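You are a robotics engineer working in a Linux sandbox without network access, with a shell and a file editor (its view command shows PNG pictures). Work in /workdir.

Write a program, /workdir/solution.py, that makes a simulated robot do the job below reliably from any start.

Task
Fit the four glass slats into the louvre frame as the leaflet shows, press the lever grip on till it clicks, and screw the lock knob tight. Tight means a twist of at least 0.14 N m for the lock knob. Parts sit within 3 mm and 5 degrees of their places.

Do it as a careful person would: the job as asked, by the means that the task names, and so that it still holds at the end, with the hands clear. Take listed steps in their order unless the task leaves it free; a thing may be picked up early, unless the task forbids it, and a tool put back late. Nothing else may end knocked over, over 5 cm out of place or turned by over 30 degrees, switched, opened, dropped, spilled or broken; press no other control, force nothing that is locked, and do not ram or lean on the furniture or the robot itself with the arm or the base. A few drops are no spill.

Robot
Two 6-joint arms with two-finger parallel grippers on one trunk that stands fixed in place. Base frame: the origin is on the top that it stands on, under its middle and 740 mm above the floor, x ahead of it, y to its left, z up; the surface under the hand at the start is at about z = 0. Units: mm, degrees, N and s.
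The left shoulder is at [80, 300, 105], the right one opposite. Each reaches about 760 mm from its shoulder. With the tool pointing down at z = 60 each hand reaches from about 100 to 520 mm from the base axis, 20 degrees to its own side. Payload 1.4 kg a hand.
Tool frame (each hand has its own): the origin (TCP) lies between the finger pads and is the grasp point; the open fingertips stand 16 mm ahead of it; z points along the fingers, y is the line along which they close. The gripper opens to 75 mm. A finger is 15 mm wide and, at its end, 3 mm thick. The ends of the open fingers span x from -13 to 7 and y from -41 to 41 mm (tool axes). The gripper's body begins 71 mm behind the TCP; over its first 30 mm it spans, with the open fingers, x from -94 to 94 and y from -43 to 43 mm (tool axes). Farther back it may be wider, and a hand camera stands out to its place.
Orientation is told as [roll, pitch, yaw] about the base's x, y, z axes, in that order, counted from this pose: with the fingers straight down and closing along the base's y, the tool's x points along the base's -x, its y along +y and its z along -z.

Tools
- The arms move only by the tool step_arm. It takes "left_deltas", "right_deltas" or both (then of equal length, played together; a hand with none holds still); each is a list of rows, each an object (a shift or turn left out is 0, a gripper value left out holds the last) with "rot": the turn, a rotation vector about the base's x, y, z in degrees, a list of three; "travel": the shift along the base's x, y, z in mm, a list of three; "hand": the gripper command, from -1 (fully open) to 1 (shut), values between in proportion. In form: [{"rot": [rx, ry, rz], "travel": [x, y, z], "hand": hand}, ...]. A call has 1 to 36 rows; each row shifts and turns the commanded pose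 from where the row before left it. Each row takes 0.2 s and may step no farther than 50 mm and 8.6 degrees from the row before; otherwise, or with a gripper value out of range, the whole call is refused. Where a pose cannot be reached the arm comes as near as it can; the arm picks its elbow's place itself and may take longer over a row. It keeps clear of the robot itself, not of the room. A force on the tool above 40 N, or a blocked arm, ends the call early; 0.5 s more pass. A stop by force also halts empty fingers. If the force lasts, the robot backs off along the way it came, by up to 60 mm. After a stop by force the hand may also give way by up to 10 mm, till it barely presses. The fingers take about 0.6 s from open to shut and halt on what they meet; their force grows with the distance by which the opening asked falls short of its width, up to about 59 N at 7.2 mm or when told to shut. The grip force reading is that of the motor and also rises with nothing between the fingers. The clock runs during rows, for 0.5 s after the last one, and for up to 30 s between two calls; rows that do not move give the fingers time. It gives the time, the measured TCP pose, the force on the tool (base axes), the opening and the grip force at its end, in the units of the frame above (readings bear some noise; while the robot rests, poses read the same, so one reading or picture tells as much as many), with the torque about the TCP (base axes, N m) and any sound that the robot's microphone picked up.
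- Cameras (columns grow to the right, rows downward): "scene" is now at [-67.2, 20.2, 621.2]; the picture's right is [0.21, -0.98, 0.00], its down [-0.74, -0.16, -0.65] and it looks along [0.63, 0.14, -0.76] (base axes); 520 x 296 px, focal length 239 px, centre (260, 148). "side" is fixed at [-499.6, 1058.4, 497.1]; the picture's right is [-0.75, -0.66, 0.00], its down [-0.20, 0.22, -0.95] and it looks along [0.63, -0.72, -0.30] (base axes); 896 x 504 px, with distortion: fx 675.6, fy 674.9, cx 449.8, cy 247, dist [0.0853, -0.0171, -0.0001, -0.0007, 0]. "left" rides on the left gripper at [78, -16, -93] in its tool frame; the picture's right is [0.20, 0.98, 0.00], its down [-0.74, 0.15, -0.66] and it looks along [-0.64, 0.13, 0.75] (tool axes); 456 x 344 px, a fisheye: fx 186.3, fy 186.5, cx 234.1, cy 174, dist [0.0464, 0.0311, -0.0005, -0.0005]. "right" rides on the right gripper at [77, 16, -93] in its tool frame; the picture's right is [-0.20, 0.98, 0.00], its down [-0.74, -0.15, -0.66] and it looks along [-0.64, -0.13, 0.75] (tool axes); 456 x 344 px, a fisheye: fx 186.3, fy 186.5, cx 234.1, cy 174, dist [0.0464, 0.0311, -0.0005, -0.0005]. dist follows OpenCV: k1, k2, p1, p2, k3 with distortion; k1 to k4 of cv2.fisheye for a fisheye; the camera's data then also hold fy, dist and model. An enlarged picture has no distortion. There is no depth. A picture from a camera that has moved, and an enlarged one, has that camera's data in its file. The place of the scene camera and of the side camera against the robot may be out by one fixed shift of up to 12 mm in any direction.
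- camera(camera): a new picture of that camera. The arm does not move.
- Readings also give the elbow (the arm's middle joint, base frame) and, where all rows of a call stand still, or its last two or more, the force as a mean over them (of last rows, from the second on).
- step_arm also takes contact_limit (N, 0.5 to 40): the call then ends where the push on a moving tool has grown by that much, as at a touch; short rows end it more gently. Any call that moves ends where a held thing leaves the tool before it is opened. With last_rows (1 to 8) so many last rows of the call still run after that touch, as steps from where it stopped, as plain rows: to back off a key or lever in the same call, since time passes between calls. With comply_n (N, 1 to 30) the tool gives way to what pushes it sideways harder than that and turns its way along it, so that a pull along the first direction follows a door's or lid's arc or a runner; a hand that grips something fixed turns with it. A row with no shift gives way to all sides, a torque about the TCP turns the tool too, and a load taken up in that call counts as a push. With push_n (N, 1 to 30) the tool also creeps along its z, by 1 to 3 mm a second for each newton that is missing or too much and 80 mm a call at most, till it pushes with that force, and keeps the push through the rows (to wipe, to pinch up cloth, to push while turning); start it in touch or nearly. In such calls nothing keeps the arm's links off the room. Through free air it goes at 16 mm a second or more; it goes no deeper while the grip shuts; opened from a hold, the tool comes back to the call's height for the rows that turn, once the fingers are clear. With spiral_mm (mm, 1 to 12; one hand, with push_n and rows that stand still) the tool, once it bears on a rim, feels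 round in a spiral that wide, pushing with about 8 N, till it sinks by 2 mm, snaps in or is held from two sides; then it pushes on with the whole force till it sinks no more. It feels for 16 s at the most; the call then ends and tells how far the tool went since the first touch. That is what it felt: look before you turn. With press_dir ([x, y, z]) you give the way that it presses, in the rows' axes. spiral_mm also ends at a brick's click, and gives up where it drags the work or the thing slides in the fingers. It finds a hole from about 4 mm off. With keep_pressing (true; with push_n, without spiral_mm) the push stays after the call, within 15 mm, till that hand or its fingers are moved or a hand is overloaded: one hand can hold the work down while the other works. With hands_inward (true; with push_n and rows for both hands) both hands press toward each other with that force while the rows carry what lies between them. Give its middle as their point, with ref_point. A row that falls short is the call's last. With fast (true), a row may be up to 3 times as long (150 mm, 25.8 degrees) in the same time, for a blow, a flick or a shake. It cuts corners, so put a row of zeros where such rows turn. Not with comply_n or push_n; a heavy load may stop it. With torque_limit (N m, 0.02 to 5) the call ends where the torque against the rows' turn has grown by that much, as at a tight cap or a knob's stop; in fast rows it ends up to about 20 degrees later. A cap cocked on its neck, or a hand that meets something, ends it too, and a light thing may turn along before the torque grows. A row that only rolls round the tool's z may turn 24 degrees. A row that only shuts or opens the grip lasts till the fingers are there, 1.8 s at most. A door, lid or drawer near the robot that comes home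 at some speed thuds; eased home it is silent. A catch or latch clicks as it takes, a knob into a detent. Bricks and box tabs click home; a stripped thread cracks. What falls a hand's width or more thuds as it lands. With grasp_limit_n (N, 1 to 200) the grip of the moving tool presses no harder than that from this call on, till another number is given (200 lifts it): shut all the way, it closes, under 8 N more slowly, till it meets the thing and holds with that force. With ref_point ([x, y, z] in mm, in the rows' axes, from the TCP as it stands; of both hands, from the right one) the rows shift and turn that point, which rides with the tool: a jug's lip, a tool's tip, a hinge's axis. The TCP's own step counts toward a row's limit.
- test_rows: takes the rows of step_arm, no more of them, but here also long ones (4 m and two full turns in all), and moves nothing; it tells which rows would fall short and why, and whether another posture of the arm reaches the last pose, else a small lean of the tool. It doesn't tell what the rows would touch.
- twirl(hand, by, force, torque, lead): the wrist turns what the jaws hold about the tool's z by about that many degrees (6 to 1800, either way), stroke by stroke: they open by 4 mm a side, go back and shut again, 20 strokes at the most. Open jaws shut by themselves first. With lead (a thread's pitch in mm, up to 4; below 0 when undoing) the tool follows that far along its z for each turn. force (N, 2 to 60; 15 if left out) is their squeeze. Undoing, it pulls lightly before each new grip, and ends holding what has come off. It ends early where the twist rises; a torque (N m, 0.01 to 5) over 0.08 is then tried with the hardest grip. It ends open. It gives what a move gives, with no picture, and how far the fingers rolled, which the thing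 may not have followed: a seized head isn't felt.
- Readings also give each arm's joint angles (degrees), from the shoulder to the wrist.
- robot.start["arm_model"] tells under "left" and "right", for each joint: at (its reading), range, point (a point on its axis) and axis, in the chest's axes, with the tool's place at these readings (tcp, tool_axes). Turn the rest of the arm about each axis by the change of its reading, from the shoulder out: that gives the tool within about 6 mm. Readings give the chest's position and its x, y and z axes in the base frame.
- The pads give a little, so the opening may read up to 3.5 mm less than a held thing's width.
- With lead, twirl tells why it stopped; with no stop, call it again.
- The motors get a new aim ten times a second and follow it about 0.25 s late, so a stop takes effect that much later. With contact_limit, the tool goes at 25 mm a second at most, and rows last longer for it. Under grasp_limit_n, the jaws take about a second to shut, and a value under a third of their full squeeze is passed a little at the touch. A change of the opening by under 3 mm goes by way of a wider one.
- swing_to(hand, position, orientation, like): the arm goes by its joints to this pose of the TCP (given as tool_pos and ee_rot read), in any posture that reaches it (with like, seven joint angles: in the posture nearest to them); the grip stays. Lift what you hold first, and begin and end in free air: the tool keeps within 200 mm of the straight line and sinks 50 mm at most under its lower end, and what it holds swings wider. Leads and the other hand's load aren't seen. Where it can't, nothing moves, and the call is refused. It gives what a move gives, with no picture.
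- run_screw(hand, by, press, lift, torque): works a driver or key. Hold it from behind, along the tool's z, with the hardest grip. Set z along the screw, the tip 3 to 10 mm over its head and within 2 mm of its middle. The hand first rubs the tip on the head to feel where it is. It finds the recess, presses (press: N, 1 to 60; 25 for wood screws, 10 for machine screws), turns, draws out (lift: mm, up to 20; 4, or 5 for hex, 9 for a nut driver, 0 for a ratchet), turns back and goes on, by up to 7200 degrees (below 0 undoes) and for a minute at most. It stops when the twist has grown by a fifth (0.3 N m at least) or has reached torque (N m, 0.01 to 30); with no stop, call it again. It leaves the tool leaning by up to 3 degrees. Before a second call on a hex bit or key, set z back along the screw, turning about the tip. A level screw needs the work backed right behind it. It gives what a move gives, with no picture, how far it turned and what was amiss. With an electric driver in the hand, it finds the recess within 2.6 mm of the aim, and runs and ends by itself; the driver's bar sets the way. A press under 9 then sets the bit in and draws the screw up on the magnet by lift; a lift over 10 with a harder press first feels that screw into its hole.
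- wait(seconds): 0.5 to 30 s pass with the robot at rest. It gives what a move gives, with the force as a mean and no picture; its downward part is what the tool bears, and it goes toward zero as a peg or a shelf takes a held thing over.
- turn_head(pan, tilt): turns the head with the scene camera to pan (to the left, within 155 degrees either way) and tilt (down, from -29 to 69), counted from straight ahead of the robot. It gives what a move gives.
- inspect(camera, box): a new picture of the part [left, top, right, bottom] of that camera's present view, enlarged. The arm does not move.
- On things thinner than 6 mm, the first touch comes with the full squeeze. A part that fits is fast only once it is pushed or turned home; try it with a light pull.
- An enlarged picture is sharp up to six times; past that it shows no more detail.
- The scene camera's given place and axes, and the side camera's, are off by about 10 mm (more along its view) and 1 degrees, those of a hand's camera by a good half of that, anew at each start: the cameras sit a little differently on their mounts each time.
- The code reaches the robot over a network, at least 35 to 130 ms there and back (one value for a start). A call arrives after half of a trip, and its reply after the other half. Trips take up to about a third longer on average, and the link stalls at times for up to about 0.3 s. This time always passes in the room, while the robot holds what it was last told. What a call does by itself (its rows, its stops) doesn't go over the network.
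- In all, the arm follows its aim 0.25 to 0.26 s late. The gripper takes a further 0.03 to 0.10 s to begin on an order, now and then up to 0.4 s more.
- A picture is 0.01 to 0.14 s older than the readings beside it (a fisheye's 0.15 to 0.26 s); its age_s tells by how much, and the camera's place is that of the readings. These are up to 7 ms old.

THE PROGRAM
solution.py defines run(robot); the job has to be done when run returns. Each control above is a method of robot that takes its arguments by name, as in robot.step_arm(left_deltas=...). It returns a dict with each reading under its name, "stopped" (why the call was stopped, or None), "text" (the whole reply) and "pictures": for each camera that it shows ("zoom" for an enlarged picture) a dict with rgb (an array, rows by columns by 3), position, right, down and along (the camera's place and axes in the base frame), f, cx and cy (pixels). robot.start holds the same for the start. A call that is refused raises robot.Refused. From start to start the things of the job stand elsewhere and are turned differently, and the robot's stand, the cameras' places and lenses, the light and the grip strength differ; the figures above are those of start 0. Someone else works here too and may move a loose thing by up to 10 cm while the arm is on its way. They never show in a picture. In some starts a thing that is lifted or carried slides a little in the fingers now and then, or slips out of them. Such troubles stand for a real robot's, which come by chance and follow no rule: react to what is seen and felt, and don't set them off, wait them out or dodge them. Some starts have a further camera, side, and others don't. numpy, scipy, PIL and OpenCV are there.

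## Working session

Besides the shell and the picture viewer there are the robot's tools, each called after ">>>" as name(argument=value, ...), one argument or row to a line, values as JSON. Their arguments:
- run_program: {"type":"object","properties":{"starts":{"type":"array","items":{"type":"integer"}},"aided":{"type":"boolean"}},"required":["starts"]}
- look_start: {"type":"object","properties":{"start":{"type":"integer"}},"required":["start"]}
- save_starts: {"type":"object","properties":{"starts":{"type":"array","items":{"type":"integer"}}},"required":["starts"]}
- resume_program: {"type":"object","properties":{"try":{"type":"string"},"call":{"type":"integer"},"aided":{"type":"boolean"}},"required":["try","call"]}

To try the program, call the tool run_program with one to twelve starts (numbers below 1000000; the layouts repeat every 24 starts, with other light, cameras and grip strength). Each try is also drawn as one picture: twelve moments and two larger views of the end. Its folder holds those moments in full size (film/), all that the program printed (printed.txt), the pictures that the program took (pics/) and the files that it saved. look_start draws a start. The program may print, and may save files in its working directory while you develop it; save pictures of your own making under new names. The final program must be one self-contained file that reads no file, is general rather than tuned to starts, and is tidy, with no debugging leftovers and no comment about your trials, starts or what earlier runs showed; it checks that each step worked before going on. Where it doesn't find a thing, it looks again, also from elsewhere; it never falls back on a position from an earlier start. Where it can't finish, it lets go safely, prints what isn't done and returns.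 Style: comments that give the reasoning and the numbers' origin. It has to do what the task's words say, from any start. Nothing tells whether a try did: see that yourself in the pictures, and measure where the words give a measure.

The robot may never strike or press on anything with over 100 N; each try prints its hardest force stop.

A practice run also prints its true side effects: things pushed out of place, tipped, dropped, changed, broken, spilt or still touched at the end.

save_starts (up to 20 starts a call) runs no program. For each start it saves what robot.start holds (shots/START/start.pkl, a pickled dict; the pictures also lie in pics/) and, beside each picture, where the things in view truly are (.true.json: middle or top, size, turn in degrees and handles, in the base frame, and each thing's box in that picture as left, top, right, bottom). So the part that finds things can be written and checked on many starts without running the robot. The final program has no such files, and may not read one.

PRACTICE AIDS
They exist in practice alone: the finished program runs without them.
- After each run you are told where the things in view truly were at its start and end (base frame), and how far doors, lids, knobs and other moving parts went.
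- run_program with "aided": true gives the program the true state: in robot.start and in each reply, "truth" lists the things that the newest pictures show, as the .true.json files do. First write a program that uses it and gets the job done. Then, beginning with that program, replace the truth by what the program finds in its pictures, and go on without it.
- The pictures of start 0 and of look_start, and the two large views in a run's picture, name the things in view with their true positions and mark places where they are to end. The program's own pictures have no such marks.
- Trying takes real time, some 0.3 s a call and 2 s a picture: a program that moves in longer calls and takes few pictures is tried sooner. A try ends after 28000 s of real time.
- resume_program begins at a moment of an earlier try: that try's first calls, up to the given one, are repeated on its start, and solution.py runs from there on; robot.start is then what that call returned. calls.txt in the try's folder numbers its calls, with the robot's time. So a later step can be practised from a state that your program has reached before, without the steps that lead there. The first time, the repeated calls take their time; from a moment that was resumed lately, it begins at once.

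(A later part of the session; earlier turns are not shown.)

View /tmp/a.png

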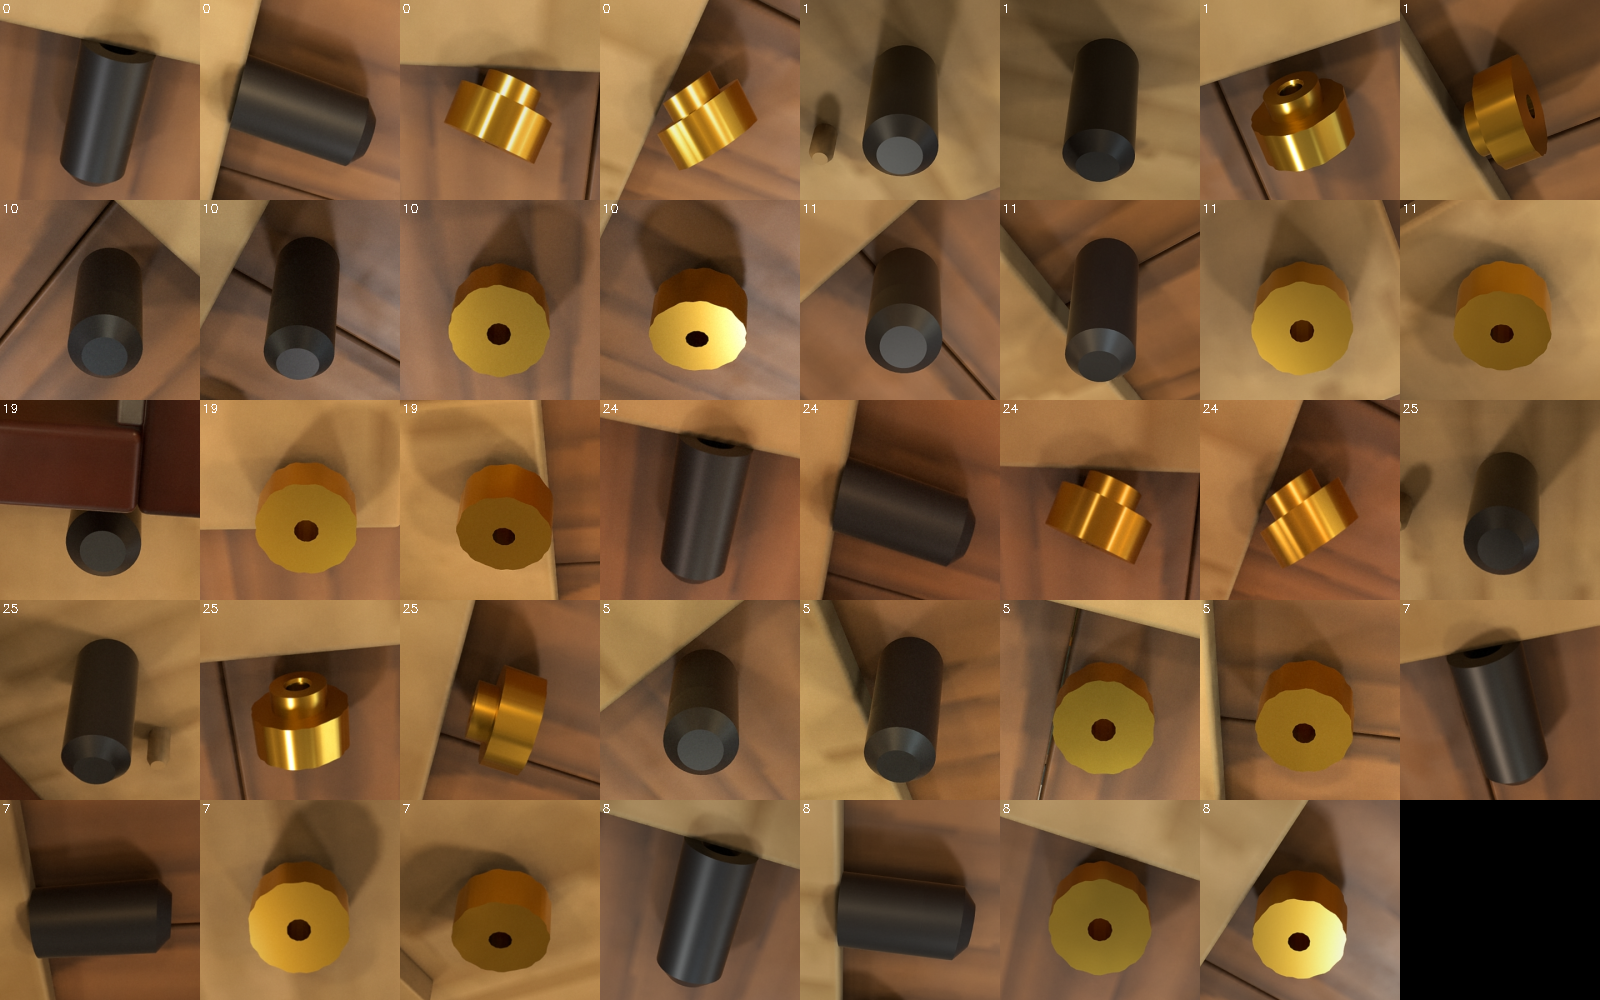

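View /tmp/b.png

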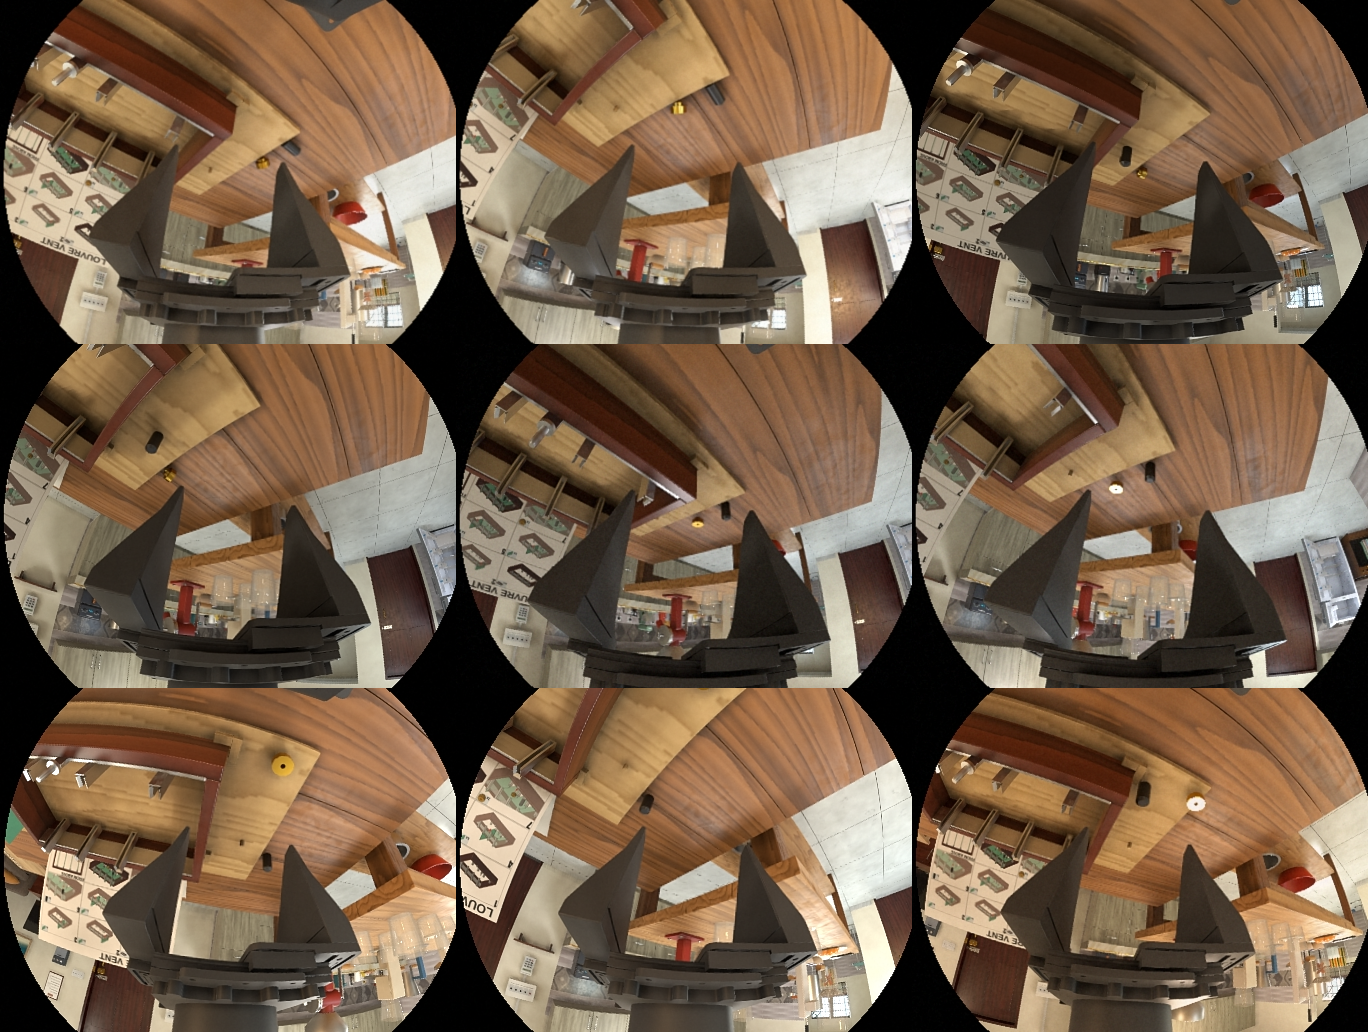

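```bash
cd /workdir && ls -la . src dev && wc -l src/*.py && cat src/00* 2>/dev/null; cat src/10_geometry.py src/20_shapes.py
```

```text
.:
total 88
drwxr-xr-x  8 agent agent  4096 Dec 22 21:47 .
drwxr-xr-x 22 root  root   4096 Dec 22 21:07 ..
drwxr-xr-x  3 agent agent  4096 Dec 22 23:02 dev
drwxr-xr-x  2 agent agent  4096 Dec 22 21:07 pics
drwxr-xr-x 35 agent agent  4096 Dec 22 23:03 runs
drwxr-xr-x 28 agent agent  4096 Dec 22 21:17 shots
-rw-r--r--  1 agent agent 53530 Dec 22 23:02 solution.py
drwxr-xr-x  2 agent agent  4096 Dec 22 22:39 src
drwxr-xr-x  3 agent agent  4096 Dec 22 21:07 start0

dev:
total 117076
drwxr-xr-x 3 agent agent      4096 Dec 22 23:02 .
drwxr-xr-x 8 agent agent      4096 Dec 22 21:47 ..
-rw-r--r-- 1 agent agent       540 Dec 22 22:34 build.py
-rw-r--r-- 1 agent agent       256 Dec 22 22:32 ed.py
-rw-r--r-- 1 agent agent      2060 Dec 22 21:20 exp1.py
-rw-r--r-- 1 agent agent      1437 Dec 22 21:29 exp2.py
-rw-r--r-- 1 agent agent      3281 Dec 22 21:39 exp3.py
-rw-r--r-- 1 agent agent      1914 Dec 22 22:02 exp4.py
-rw-r--r-- 1 agent agent      1894 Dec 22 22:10 exp5.py
-rw-r--r-- 1 agent agent      1564 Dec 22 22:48 exp6.py
-rw-r--r-- 1 agent agent      1279 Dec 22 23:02 exp7.py
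-rw-r--r-- 1 agent agent 119798013 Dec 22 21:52 fingersets.pkl
-rw-r--r-- 1 agent agent      3661 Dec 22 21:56 fitfinger.py
-rw-r--r-- 1 agent agent      5614 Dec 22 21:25 fitmodel.py
-rw-r--r-- 1 agent agent      2695 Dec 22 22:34 harness.py
-rw-r--r-- 1 agent agent      2277 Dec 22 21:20 kin.py
-rw-r--r-- 1 agent agent      1288 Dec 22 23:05 lib.py
-rw-r--r-- 1 agent agent       752 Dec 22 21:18 mont.py
-rw-r--r-- 1 agent agent      1758 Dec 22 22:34 replay.py
drwxr-xr-x 2 agent agent      4096 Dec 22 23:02 versions
-rw-r--r-- 1 agent agent      2674 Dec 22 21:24 vis.py

src:
total 72
drwxr-xr-x 2 agent agent  4096 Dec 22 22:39 .
drwxr-xr-x 8 agent agent  4096 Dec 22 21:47 ..
-rw-r--r-- 1 agent agent  5740 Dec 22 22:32 10_geometry.py
-rw-r--r-- 1 agent agent  3716 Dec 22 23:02 20_shapes.py
-rw-r--r-- 1 agent agent 13423 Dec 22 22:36 30_vision.py
-rw-r--r-- 1 agent agent  3524 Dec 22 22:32 40_chain.py
-rw-r--r-- 1 agent agent 12170 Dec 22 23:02 50_arm.py
-rw-r--r-- 1 agent agent  4312 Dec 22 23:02 60_bench.py
-rw-r--r-- 1 agent agent  6541 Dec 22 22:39 70_slats.py
-rw-r--r-- 1 agent agent   129 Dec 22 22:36 90_run.py
  172 src/10_geometry.py
   80 src/20_shapes.py
  246 src/30_vision.py
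   64 src/40_chain.py
  239 src/50_arm.py
   90 src/60_bench.py
  142 src/70_slats.py
    6 src/90_run.py
 1039 total
"""Assemble the louvre vent: four glass slats, the lever grip and the lock knob.

The arms' readings are some millimetres and degrees off, so every fine move is
steered by the hand camera. Each thing is modelled as a few convex solids whose
outlines are fitted to the edges in a picture. The frame's outline tells where
the camera is, the fingers' where the tool is, and a part's how it lies or is
held. Units: mm, degrees, N.

Unless said otherwise, poses are in "frame axes": the origin lies on the table
under the middle of the louvre frame, x runs along the slats away from the lever,
y to the left of that and z up.
"""
import itertools

import cv2
import numpy as np
from scipy.ndimage import gaussian_filter1d
from scipy.optimize import least_squares
from scipy.spatial import ConvexHull
from scipy.spatial.transform import Rotation


class Trouble(Exception):
    """A step did not work out; the text says what was seen or felt."""


# ---------------------------------------------------------------- geometry

X, Y, Z = np.eye(3)
DOWN = np.diag([-1.0, 1.0, -1.0])  # the tool's axes at roll = pitch = yaw = 0
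norm = np.linalg.norm


def unit(v):
    return v / (norm(v, axis=-1, keepdims=True) + 1e-12)


def rot(vector):
    return Rotation.from_rotvec(np.array(vector, float), degrees=True).as_matrix()


def rotvec(R):
    return Rotation.from_matrix(R).as_rotvec(degrees=True)


def angle(a, b):
    return np.degrees(np.arccos(np.clip(unit(a) @ unit(b), -1, 1)))


def pose(R=np.eye(3), p=(0, 0, 0)):
    T = np.eye(4)
    T[:3, :3], T[:3, 3] = R, p
    return T


def shift(p):
    return pose(p=p)


def turn(vector, about=np.zeros(3)):
    R = rot(vector)
    return pose(R, about - R @ about)


def inv(T):
    return pose(T[:3, :3].T, -T[:3, :3].T @ T[:3, 3])


def apply(T, points):
    return np.asarray(points, float) @ T[:3, :3].T + T[:3, 3]


def nudge(T, step):
    """T shifted by step[:3] and turned by step[3:], in its own axes."""
    return T @ pose(rot(step[3:]), step[:3])


def step_between(A, B):
    D = inv(A) @ B
    return np.r_[D[:3, 3], rotvec(D[:3, :3])]


def least_turn(a, b):
    """The rotation vector that takes direction a to direction b."""
    return unit(np.cross(a, b)) * angle(a, b)


def tool_pose(p, lean=0.0, yaw=0.0):
    """The tool at p, its fingers leaning from straight down toward the heading yaw."""
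    return pose(rot(Z * yaw) @ rot(-Y * lean) @ DOWN, p)


def spread(mm, degrees):
    """The covariance of the six steps of nudge(), from their standard deviations."""
    return np.diag(np.r_[np.broadcast_to(mm, 3), np.broadcast_to(degrees, 3)] ** 2.0)


class Solid:
    """A convex body: its face planes, and its edges with the two faces that meet at each."""

    def __init__(self, material, planes, edges, faces):
        self.material, self.planes, self.edges, self.faces = material, planes, edges, faces

    def moved(self, T):
        return Solid(self.material, self.planes @ inv(T), apply(T, self.edges), self.faces)

    def distance(self, points):
        """How far the points lie outside; less than the truth beside edges."""
        flat = self.planes[:, :3] @ np.reshape(points, (-1, 3)).T + self.planes[:, 3:]
        return flat.max(0).reshape(np.shape(points)[:-1])

    def silhouette(self, eye):
        facing = self.planes @ np.r_[eye, 1] > 0
        return self.edges[facing[self.faces[:, 0]] != facing[self.faces[:, 1]]]

    def hit(self, eye, rays):
        """How far each ray goes till it enters; infinite where it misses."""
        slope = self.planes[:, :3] @ rays.T + 1e-12
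        reach = -(self.planes @ np.r_[eye, 1])[:, None] / slope
        enter = np.where(slope < 0, reach, -np.inf).max(0)
        leave = np.where(slope > 0, reach, np.inf).min(0)
        return np.where((enter < leave) & (enter > 0), enter, np.inf)


def convex(material, corners):
    hull = ConvexHull(corners)
    planes, face = np.unique(hull.equations.round(6) + 0.0, axis=0, return_inverse=True)
    edges, faces = [], []
    for a, others in enumerate(hull.neighbors):
        for k, b in enumerate(others):
            if face[a] < face[b]:
                edges.append(hull.points[np.delete(hull.simplices[a], k)])
                faces.append((face[a], face[b]))
    return Solid(material, planes, np.array(edges), np.array(faces))


def block(material, xs, ys, zs):
    return convex(material, list(itertools.product(xs, ys, zs)))


def lathe(material, profile, at=(0, 0), sides=32):
    """A round body about a vertical axis, from (radius, z) pairs."""
    ring = np.arange(sides) * 2 * np.pi / sides
    return convex(material, [(at[0] + r * np.cos(a), at[1] + r * np.sin(a), z)
                             for r, z in profile for a in ring])


def moved(solids, T):
    return [solid.moved(T) for solid in solids]


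def wireframe(solids, spacing=12):
    """Points along all edges, to test for clearance."""
    points = [np.linspace(a, b, int(norm(b - a) / spacing) + 2) for solid in solids for a, b in solid.edges]
    points = np.vstack(points)
    return points[np.unique((points / 4).round(), axis=0, return_index=True)[1]]


def clearance(points, poses, solids):
    """For each pose the least distance of the points that it carries from the solids."""
    poses = np.reshape(poses, (-1, 4, 4))
    placed = points @ poses[:, :3, :3].swapaxes(1, 2) + poses[:, None, :3, 3]
    return np.min([solid.distance(placed).min(1) for solid in solids], 0)


def first_hit(solids, eye, rays):
    """For each ray the index of the solid that it meets first (-1: none), and how far off."""
    reach = np.array([solid.hit(eye, rays) for solid in solids])
    nearest = reach.min(0)
    return np.where(np.isfinite(nearest), reach.argmin(0), -1), nearest


# ---------------------------------------------------------------- shapes
# The kit's dimensions, measured by triangulation in enlarged pictures (to about 0.3 mm).

BOARD_TOP = 12.0
BOARD_X, BOARD_Y = (-150, 190), (-410, 310)
SLOTS = (133.5, 44.5, -44.5, -133.5)  # y of the channel pairs, in the leaflet's order
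RACK = (-250.0, -293.0, -336.0, -379.0)  # y of the grooves in which the slats wait
CHANNEL_TOP, CHANNEL_FLOOR = 105.5, 22.0
SLAT_HALF = np.array([95.0, 2.5, 50.0])
PIN_FOOT, PIN_LENGTH = np.array([-101.1, 0.0, 100.0]), 24.0
STUD_FOOT, STUD_LENGTH = np.array([-113.2, -89.0, 85.0]), 12.0


def both_sides(low, high):
    return (low, high), (-high, -low)


def frame_solids():
    solids = [block("board", BOARD_X, BOARD_Y, (0, BOARD_TOP))]
    solids += [block("red", xs, (-195.7, 195.7), (12, 81)) for xs in both_sides(104.3, 121.8)]
    solids += [block("red", (-104.3, 104.3), ys, (12, 81)) for ys in both_sides(180.8, 195.7)]
    solids += [block("metal", xs, (-180.8, 180.8), (42, 79.5)) for xs in both_sides(100, 104.3)]
    solids += [block("metal", xs, (y - 6.1, y + 6.1), (17.5, CHANNEL_TOP))
               for xs in both_sides(83, 100.5) for y in SLOTS]
    solids += [lathe("metal", [(9, 96), (9, 100)], PIN_FOOT, 24),
               lathe("metal", [(4, 100), (4, 122), (2.9, 124)], PIN_FOOT, 16),
               lathe("metal", [(9, 82), (9, 85)], STUD_FOOT, 24),
               lathe("metal", [(3, 85), (3, 96), (2, 97)], STUD_FOOT, 16)]
    return solids


def board_fittings():
    """Corner blocks, rack and lever stem: they hide edges, but have too little contrast to be fitted."""
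    solids = [block("vague", (-106, 106), (y - 11, y + 11), (12, 34)) for y in RACK]
    solids += [block("vague", xs, ys, (12, 25))
               for xs in both_sides(95, 136) for ys in both_sides(168, 210)]
    solids += [block("vague", (-106, -96), (-8, 8), (40, 96))]
    return solids


FRAME, FITTINGS = frame_solids(), board_fittings()
TABLE = block("table", (-260, 230), (-470, 520), (-10, 0))
# The leaflet leans back behind the board; all along that side is kept clear.
LEAFLET = convex("vague", [(x, y, z) for x, z in ((195, 0), (275, 275), (450, 275), (450, 0)) for y in (-400, 260)])
GROUND = block("table", (-2000, 2000), (-2000, 2000), (-1000, 0))
SLAT = [block("glass", *np.c_[-SLAT_HALF, SLAT_HALF])]

# Grip and knob have their origin in the mouth of their hole, and z toward their top.
GRIP = [lathe("black", [(10, 0), (10, 36), (7, 40)])]
KNOB = [lathe("brass", [(7, 0), (7, 6)]), lathe("brass", [(13.6, 6), (13.6, 18)])]

# A finger in sections from its tip back, fitted to its outline at several openings:
# z, rear x, front x, then y (from the pad outward) of the inner face, the outer face at
# the rear and the outer face at the front.
FINGER = [(16.0, -5.2, 5.5, 0.0, 1.6, 2.65),
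          (7.8, -13.55, 5.65, 0.0, 2.0, 4.1),
          (-11.6, -27.5, 5.95, 0.0, 2.5, 7.4),
          (-51.8, -68.5, 6.15, 3.9, 6.0, 24.05)]


def finger_solids(side, sections=FINGER):
    rings = [[(rear, side * inner, z), (front, side * inner, z),
              (rear, side * out_rear, z), (front, side * out_front, z)]
             for z, rear, front, inner, out_rear, out_front in sections]
    return [convex("finger", a + b) for a, b in zip(rings, rings[1:])]


FINGERS = {side: finger_solids(side) for side in (-1, 1)}
PALM = block("finger", (-94, 8), (-43, 43), (-101, -62))
WRIST = block("finger", (-76, -12), (-32, 32), (-200, -101))


def fingers(width):
    return [s.moved(shift(Y * side * width / 2)) for side in (-1, 1) for s in FINGERS[side]]


def knuckles(width):
    return [block("finger", (-82, 6.2), ys, (-66, -51.8)) for ys in both_sides(width / 2 + 4, width / 2 + 25)]
```

```bash
cd /workdir && cat src/30_vision.py src/40_chain.py
```

```text
# ---------------------------------------------------------------- fitting outlines to pictures

def tint(rgb):
    """Red against green, green against purple, and (at a low weight) brightness.

    They are logarithms, so that their step across an edge is the same in any light.
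    """
    r, g, b = np.moveaxis(np.log(np.asarray(rgb, np.float32) + 10), -1, 0)
    return np.stack([r - g, r + b - 2 * g, 0.4 * g], -1)


# Typical colours in the pictures. What isn't listed mirrors its surroundings or is unknown.
TINTS = {name: tint(rgb) for name, rgb in {
    "red": (110, 48, 32), "board": (195, 155, 92), "table": (165, 110, 66),
    "glass": (100, 160, 115), "black": (52, 51, 50), "finger": (62, 55, 48)}.items()}
NEUTRAL = tint((170, 145, 110))


class View:
    """One picture with its lens. `at` is the camera's pose in the axes that a fit works in."""

    def __init__(self, picture):
        self.rgb = np.asarray(picture["rgb"], np.float32)
        self.size = np.array(self.rgb.shape[1::-1])
        self.f = np.array([picture["f"], picture.get("fy", picture["f"])])
        self.centre = np.array([picture["cx"], picture["cy"]]) - 0.5  # as an array index
        self.fisheye = np.r_[1, picture["dist"]] if picture.get("model") == "fisheye" else None
        axes = np.c_[picture["right"], picture["down"], picture["along"]]
        self.told = pose(Rotation.from_matrix(axes).as_matrix(), picture["position"])
        self.at = np.eye(4)

    def bend(self, theta):
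        return theta * np.polyval(self.fisheye[::-1], theta * theta)

    def project(self, points):
        """Pixels of points that are given in the camera's axes."""
        if self.fisheye is None:
            return points[..., :2] / np.maximum(points[..., 2:], 1e-3) * self.f + self.centre
        theta = np.arctan2(norm(points[..., :2], axis=-1), points[..., 2])
        return unit(points[..., :2]) * self.bend(theta)[..., None] * self.f + self.centre

    def rays(self, pixels):
        flat = (pixels - self.centre) / self.f
        radius = norm(flat, axis=-1, keepdims=True)
        if self.fisheye is None:
            theta = np.arctan(radius)
        else:
            table = np.linspace(0, 1.6, 400)
            theta = np.interp(radius, self.bend(table), table)
        return np.concatenate([unit(flat) * np.sin(theta), np.cos(theta)], -1)

    def shows(self, pixels, border=2):
        inside = ((pixels >= border) & (pixels <= self.size - 1 - border)).all(-1)
        if self.fisheye is not None:  # its round picture ends 65 degrees off the axis
            rim = self.bend(np.radians(64.5)) * self.f[0]
            inside &= norm(pixels - self.centre, axis=-1) < rim - border
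        return inside

    def pixels(self, points):
        return self.project(apply(inv(self.at), points))

    def profiles(self, pixels, normals, offsets):
        """Colours along each normal, as a mean of three neighbouring lines."""
        grid = pixels[:, None] + offsets[:, None] * normals[:, None]
        beside = (normals[:, ::-1] * [1, -1])[:, None]
        lines = [cv2.remap(self.rgb, (grid + k * beside).astype(np.float32), None, cv2.INTER_CUBIC,
                           borderMode=cv2.BORDER_REPLICATE) for k in (-1, 0, 1)]
        return np.clip(np.mean(lines, 0), 0, 255), self.shows(grid)


class Outline:
    """Points on the visible outline of a body at pose T, with the colour step to expect at each."""

    def __init__(self, view, body, T, others, spacing):
        self.view = view
        to_camera = inv(view.at) @ T
        eye = inv(to_camera)[:3, 3]
        points, along, owner = [], [], []
        for index, solid in enumerate(body):
            for a, b in solid.silhouette(eye):
                sweep = np.radians(angle(a - eye, b - eye))
                count = int(sweep * view.f[0] / spacing + 0.7)
                part = (np.arange(count) + 0.5) / max(count, 1)  # even steps in the picture
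                near, far = np.sin(part * sweep) * norm(a - eye), np.sin((1 - part) * sweep) * norm(b - eye)
                points += list(a + (near / (near + far))[:, None] * (b - a))
                along += [unit(b - a)] * count
                owner += [index] * count
        points, along = np.reshape(points, (-1, 3)), np.reshape(along, (-1, 3))
        pixels = view.project(apply(to_camera, points))
        keep = view.shows(pixels, 3)
        points, along, pixels, owner = points[keep], along[keep], pixels[keep], np.array(owner, int)[keep]
        normals = unit(view.project(apply(to_camera, points + 0.1 * along)) - pixels)[:, ::-1] * [1, -1]

        # What lies just to either side tells whether a point is hidden, and what it stands against.
        solids = body + moved(others, inv(T))
        names = np.array([solid.material for solid in solids] + ["room"])
        ahead, behind = (first_hit(solids, eye, view.rays(pixels + k * normals) @ to_camera[:3, :3])[0]
                         for k in (0.7, -0.7))
        normals[ahead == owner] *= -1
        inner, outer = names[owner], names[np.where(ahead == owner, behind, ahead)]
        keep = ((ahead == owner) != (behind == owner)) & (inner != outer)
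        keep &= (outer != "vague") | ((inner != "board") & (inner != "metal"))
        keep &= first_hit(solids, eye, unit(points - eye))[1] > norm(points - eye, axis=1) - 1
        keep &= ~((inner == "black") & (outer == "finger"))
        self.points, self.pixels, self.normals = points[keep], pixels[keep], normals[keep]
        self.steps = np.reshape([self.colour_step(a, b) for a, b in zip(inner[keep], outer[keep])], (-1, 3))

        # How many pixels each point goes along its normal for each step of nudge().
        self.slopes = np.stack([((view.project(apply(nudge(to_camera, step), self.points)) - self.pixels)
                                 * self.normals).sum(1) / 0.01 for step in 0.01 * np.eye(6)], 1)

    @staticmethod
    def colour_step(inner, outer):
        """The direction of the step in tint from outer to inner; zero where any step will do."""
        if "brass" in (inner, outer) or inner in ("metal", "finger") and outer in ("board", "table", "room"):
            return np.zeros(3)
        return unit(TINTS.get(inner, NEUTRAL) - TINTS.get(outer, NEUTRAL))

    def likeness(self, inner, outer):
        """0 to 1: how much a pair of colours looks like the edge that is expected."""
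        step = tint(inner) - tint(outer)
        size = np.where(self.steps.any(1)[:, None], (step * self.steps[:, None]).sum(-1), 0.6 * norm(step, axis=-1))
        return np.tanh(np.maximum(size - 0.03, 0) / 0.25)  # 0.03 is the pictures' grain

    def likeness_along(self, reach):
        colours, shown = self.view.profiles(self.pixels, self.normals, np.arange(-reach - 1.0, reach + 2))
        return np.where(shown[:, 1:-1], self.likeness(colours[:, :-2], colours[:, 2:]), 0.1)

    def nearest_edges(self, reach):
        """Each point's offset to the sharpest fitting edge close by, and its likeness."""
        offsets = np.arange(-reach - 2, reach + 2.1, 0.5)
        colours, _ = self.view.profiles(self.pixels, self.normals, offsets)
        slope = norm(colours[:, 4:-2] - colours[:, 2:-4], axis=-1)
        before, here, after = slope[:, :-2], slope[:, 1:-1], slope[:, 2:]
        likeness = self.likeness(colours[:, 1:-7], colours[:, 7:-1]) * ((here >= before) & (here > after))
        places = offsets[4:-4] + 0.25 * (before - after) / np.minimum(before - 2 * here + after, -1e-3)
        best = (likeness * np.sqrt(here) * np.exp(-0.5 * (offsets[4:-4] / reach) ** 2)).argmax(1)
        rows = np.arange(len(best))
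        return np.clip(places[rows, best], -reach - 1, reach + 1), likeness[rows, best]


class Fit:
    """The pose T of a body at which its outline lies on the edges in the views.

    guess and its covariance prior (see spread) are what is known beforehand; others are solids that may
    hide it or lie behind it. support is the share of the outline that found its edge,
    and doubt the covariance that remains.
    """

    def __init__(self, views, body, guess, prior, others=(), spacing=4, start=None):
        self.views, self.body, self.guess, self.known = views, body, guess, np.linalg.inv(prior)
        self.others, self.spacing = list(others), spacing
        self.T = guess if start is None else start
        self.support, self.count, self.doubt = 0.0, 0, prior
        for scale in (1.0, 0.3):
            self.search(prior * scale ** 2)
        for reach in (3, 2, 2):
            self.polish(reach)

    def outlines(self, spacing):
        found = [Outline(view, self.body, self.T, self.others, spacing) for view in self.views]
        return [outline for outline in found if len(outline.points) > 3]

    def search(self, cover):
        """Try many poses at once, in ever narrower clouds round the best ones."""
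        outlines = self.outlines(1.5 * self.spacing)
        if not outlines:
            return
        slopes = np.vstack([o.slopes for o in outlines]).astype(np.float32)
        reach = int(np.clip(3.5 * np.percentile(((slopes @ cover) * slopes).sum(1), 80) ** 0.5, 4, 90))
        likeness = np.vstack([o.likeness_along(reach) for o in outlines])
        starts = np.arange(len(slopes)) * likeness.shape[1]
        so_far = step_between(self.guess, self.T)
        random = np.random.default_rng(0)
        middle = np.zeros(6)
        for _ in range(12):
            blur = 0.3 * np.sqrt(np.median(((slopes @ cover) * slopes).sum(1))) + 0.5
            soft = gaussian_filter1d(likeness, blur, axis=1, mode="nearest") * max(blur, 1.0)
            steps = random.multivariate_normal(middle, cover, 700, check_valid="ignore")
            places = np.clip(steps.astype(np.float32) @ slopes.T + (reach + 0.5), 0, 2 * reach).astype(int)
            surprise = (((steps + so_far) @ self.known) * (steps + so_far)).sum(1)
            score = soft.ravel()[places + starts].mean(1) - 0.002 * surprise
            best = steps[score.argsort()[-40:]]
            cover = 0.25 * cover + 0.75 * (best - middle).T @ (best - middle) / len(best)
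            middle = best.mean(0)
        self.T = nudge(self.T, middle)

    def polish(self, reach):
        """Least squares on the nearest edges, with little weight on those that disagree."""
        outlines = self.outlines(self.spacing)
        if not outlines:
            return
        slopes = np.vstack([o.slopes for o in outlines])
        offsets, likeness = np.hstack([o.nearest_edges(reach) for o in outlines])
        so_far, step = step_between(self.guess, self.T), np.zeros(6)
        for _ in range(8):
            # Neighbouring points err alike, so each counts as if it were a whole pixel out.
            weight = likeness / (1 + ((offsets - slopes @ step) / (0.3 * reach)) ** 2)
            knowledge = (slopes.T * weight) @ slopes + self.known
            step = np.linalg.solve(knowledge, (slopes.T * weight) @ offsets - self.known @ so_far)
        self.T = nudge(self.T, step)
        agree = (abs(offsets - slopes @ step) < 1.2) & (likeness > 0.15)
        self.support, self.count = agree.mean(), agree.sum()
        self.doubt = np.linalg.inv(knowledge)


def locate(view, body, prior, others, carried=()):
    """The camera's pose against a body that stands still, and the fit that gave it.

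    view.at is the guess. carried are solids that move with the camera.
    """
    guess = camera = view.at
    carried, view.at = moved(carried, inv(guess)), np.eye(4)
    for _ in range(3):  # a long step changes what hides what, so the fit is then repeated
        fit = Fit([view], moved(body, inv(camera)), inv(guess) @ camera, prior,
                  moved(others, inv(camera)) + carried, start=np.eye(4))
        camera = camera @ inv(fit.T)
        if norm(fit.T[:3, 3]) < 2.5 and norm(rotvec(fit.T[:3, :3])) < 0.7:
            break
    view.at = camera
    return camera, fit


def frame_guesses(view):
    """Likely poses of the frame in base axes, from the pattern of colours of frame, board and slats."""
    samples = [((x, y, 65), "red") for x in (-113, 113) for y in range(-180, 181, 45)]
    samples += [((x, y, 65), "red") for x in (-60, 0, 60) for y in (-188, 188)]
    samples += [((x, y, 85), "glass") for x in range(-75, 76, 25) for y in RACK]
    samples += [((x, 265, 12), "board") for x in range(-120, 161, 40)]
    samples += [((0, y, 12), "board") for y in (-90, -30, 30, 90)]
    samples += [((x, y, 0), "table") for x in (-120, 0, 120) for y in (350, -490)]
    samples += [((x, y, 0), "table") for x in (-200, 220) for y in (-360, -270, -90, 90, 270)]
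    points, expected = np.array([p for p, _ in samples], float), np.array([TINTS[name] for _, name in samples])
    seen = cv2.GaussianBlur(tint(view.rgb), (0, 0), view.f[0] / 150)
    places = np.mgrid[120:700:15, -500:501:15, 0:1].reshape(3, -1).T
    found = []
    for yaw in range(0, 360, 10):
        pixels = view.pixels(places[:, None] + points @ rot(Z * yaw).T)
        columns, rows = np.clip(pixels.round().astype(int), 0, view.size - 1).T
        off = seen[rows.T, columns.T] - expected
        off -= np.clip(off.mean(1, keepdims=True), -0.15, 0.15)  # the camera's colour cast
        misfit = np.where(view.shows(pixels), np.minimum(norm(off, axis=-1), 0.6), 0.5).mean(1)
        found.append((misfit.min(), pose(rot(Z * yaw), places[misfit.argmin()])))
    return [T for _, T in sorted(found, key=lambda entry: entry[0])[:4]]


# ---------------------------------------------------------------- arms

class Chain:
    """Kinematics of one arm in base axes, for many postures at once."""

    USED = [0, 1, 3, 4, 5, 6]  # the third of the seven readings belongs to no joint

    def __init__(self, model, chest):
        self.at, span, self.points, axes = (np.array(model[key], float)[self.USED]
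                                            for key in ("at", "range", "point", "axis"))
        self.points, self.axes = self.points + chest, unit(axes)
        self.low, self.high = span.T
        self.home = pose(Rotation.from_matrix(np.transpose(model["tool_axes"])).as_matrix(),
                         np.add(model["tcp"], chest))
        self.crosses = np.cross(np.eye(3), self.axes[:, None])
        # The elbow's range ends, for planning, where the arm is straight.
        self.low[2] = self.at[2] - angle(*np.diff(self.points[1:4], axis=0))

    def forward(self, q):
        """Tool poses, and their change (mm and degrees, base axes) for a degree of each joint."""
        turns = np.radians(q - self.at)[..., None, None]
        T = np.tile(np.eye(4), np.shape(q)[:-1] + (1, 1))
        link, points, axes = T.copy(), [], []
        for k, (point, axis, cross) in enumerate(zip(self.points, self.axes, self.crosses)):
            points.append(T[..., :3, :3] @ point + T[..., :3, 3])
            axes.append(T[..., :3, :3] @ axis)
            R = np.eye(3) + np.sin(turns[..., k, :, :]) * cross + (1 - np.cos(turns[..., k, :, :])) * (cross @ cross)
            link[..., :3, :3], link[..., :3, 3] = R, point - R @ point
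            T = T @ link
        T = T @ self.home
        points, axes = np.stack(points, -2), np.stack(axes, -2)
        travel = np.radians(np.cross(axes, T[..., None, :3, 3] - points))
        return T, np.concatenate([travel, axes], -1).swapaxes(-1, -2)

    def inverse(self, goals):
        """Elbow-up joint angles for a list of tool poses; NaN where there are none."""
        goals = np.reshape(goals, (-1, 4, 4))
        wrist = goals[:, :3] @ inv(self.home) @ np.r_[self.points[5], 1] - self.points[0]
        heading = np.degrees(np.arctan2(wrist[:, 1], wrist[:, 0]))
        twist = (np.degrees(np.arctan2(-goals[:, 0, 1], goals[:, 1, 1])) - heading + 180) % 360 - 180
        q = np.tile([0.0, 20, 90, 50, 90, 0], (len(goals), 1))
        q[:, 0], q[:, 5] = heading * self.axes[0, 2], -twist * (self.axes[5] @ self.home[:3, 2])
        scale = np.array([1, 1, 1, 3, 3, 3])  # a degree counts as 3 mm
        open_ = np.arange(len(goals))
        for _ in range(25):
            T, slopes = self.forward(q[open_])
            miss = scale * np.c_[goals[open_, :3, 3] - T[:, :3, 3],
                                 rotvec(goals[open_, :3, :3] @ T[:, :3, :3].swapaxes(1, 2))]
            far = norm(miss, axis=1) > 0.01
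            open_, miss, slopes = open_[far], miss[far], scale[:, None] * slopes[far]
            if not far.any():
                break
            step = np.linalg.solve(slopes.swapaxes(1, 2) @ slopes + 1e-3 * np.eye(6),
                                   slopes.swapaxes(1, 2) @ miss[..., None])[..., 0]
            q[open_] += step * np.minimum(1, 25 / abs(step).max(1, keepdims=True))
            q[:, 2] = np.maximum(q[:, 2], self.low[2] + 2)
        q[open_] = np.nan
        return q

    def margin(self, q, kept=0):
        """Degrees left to the nearest end of a joint's range."""
        return np.nan_to_num(np.minimum(q - self.low, self.high - q) - kept, nan=-99).min(-1)
```

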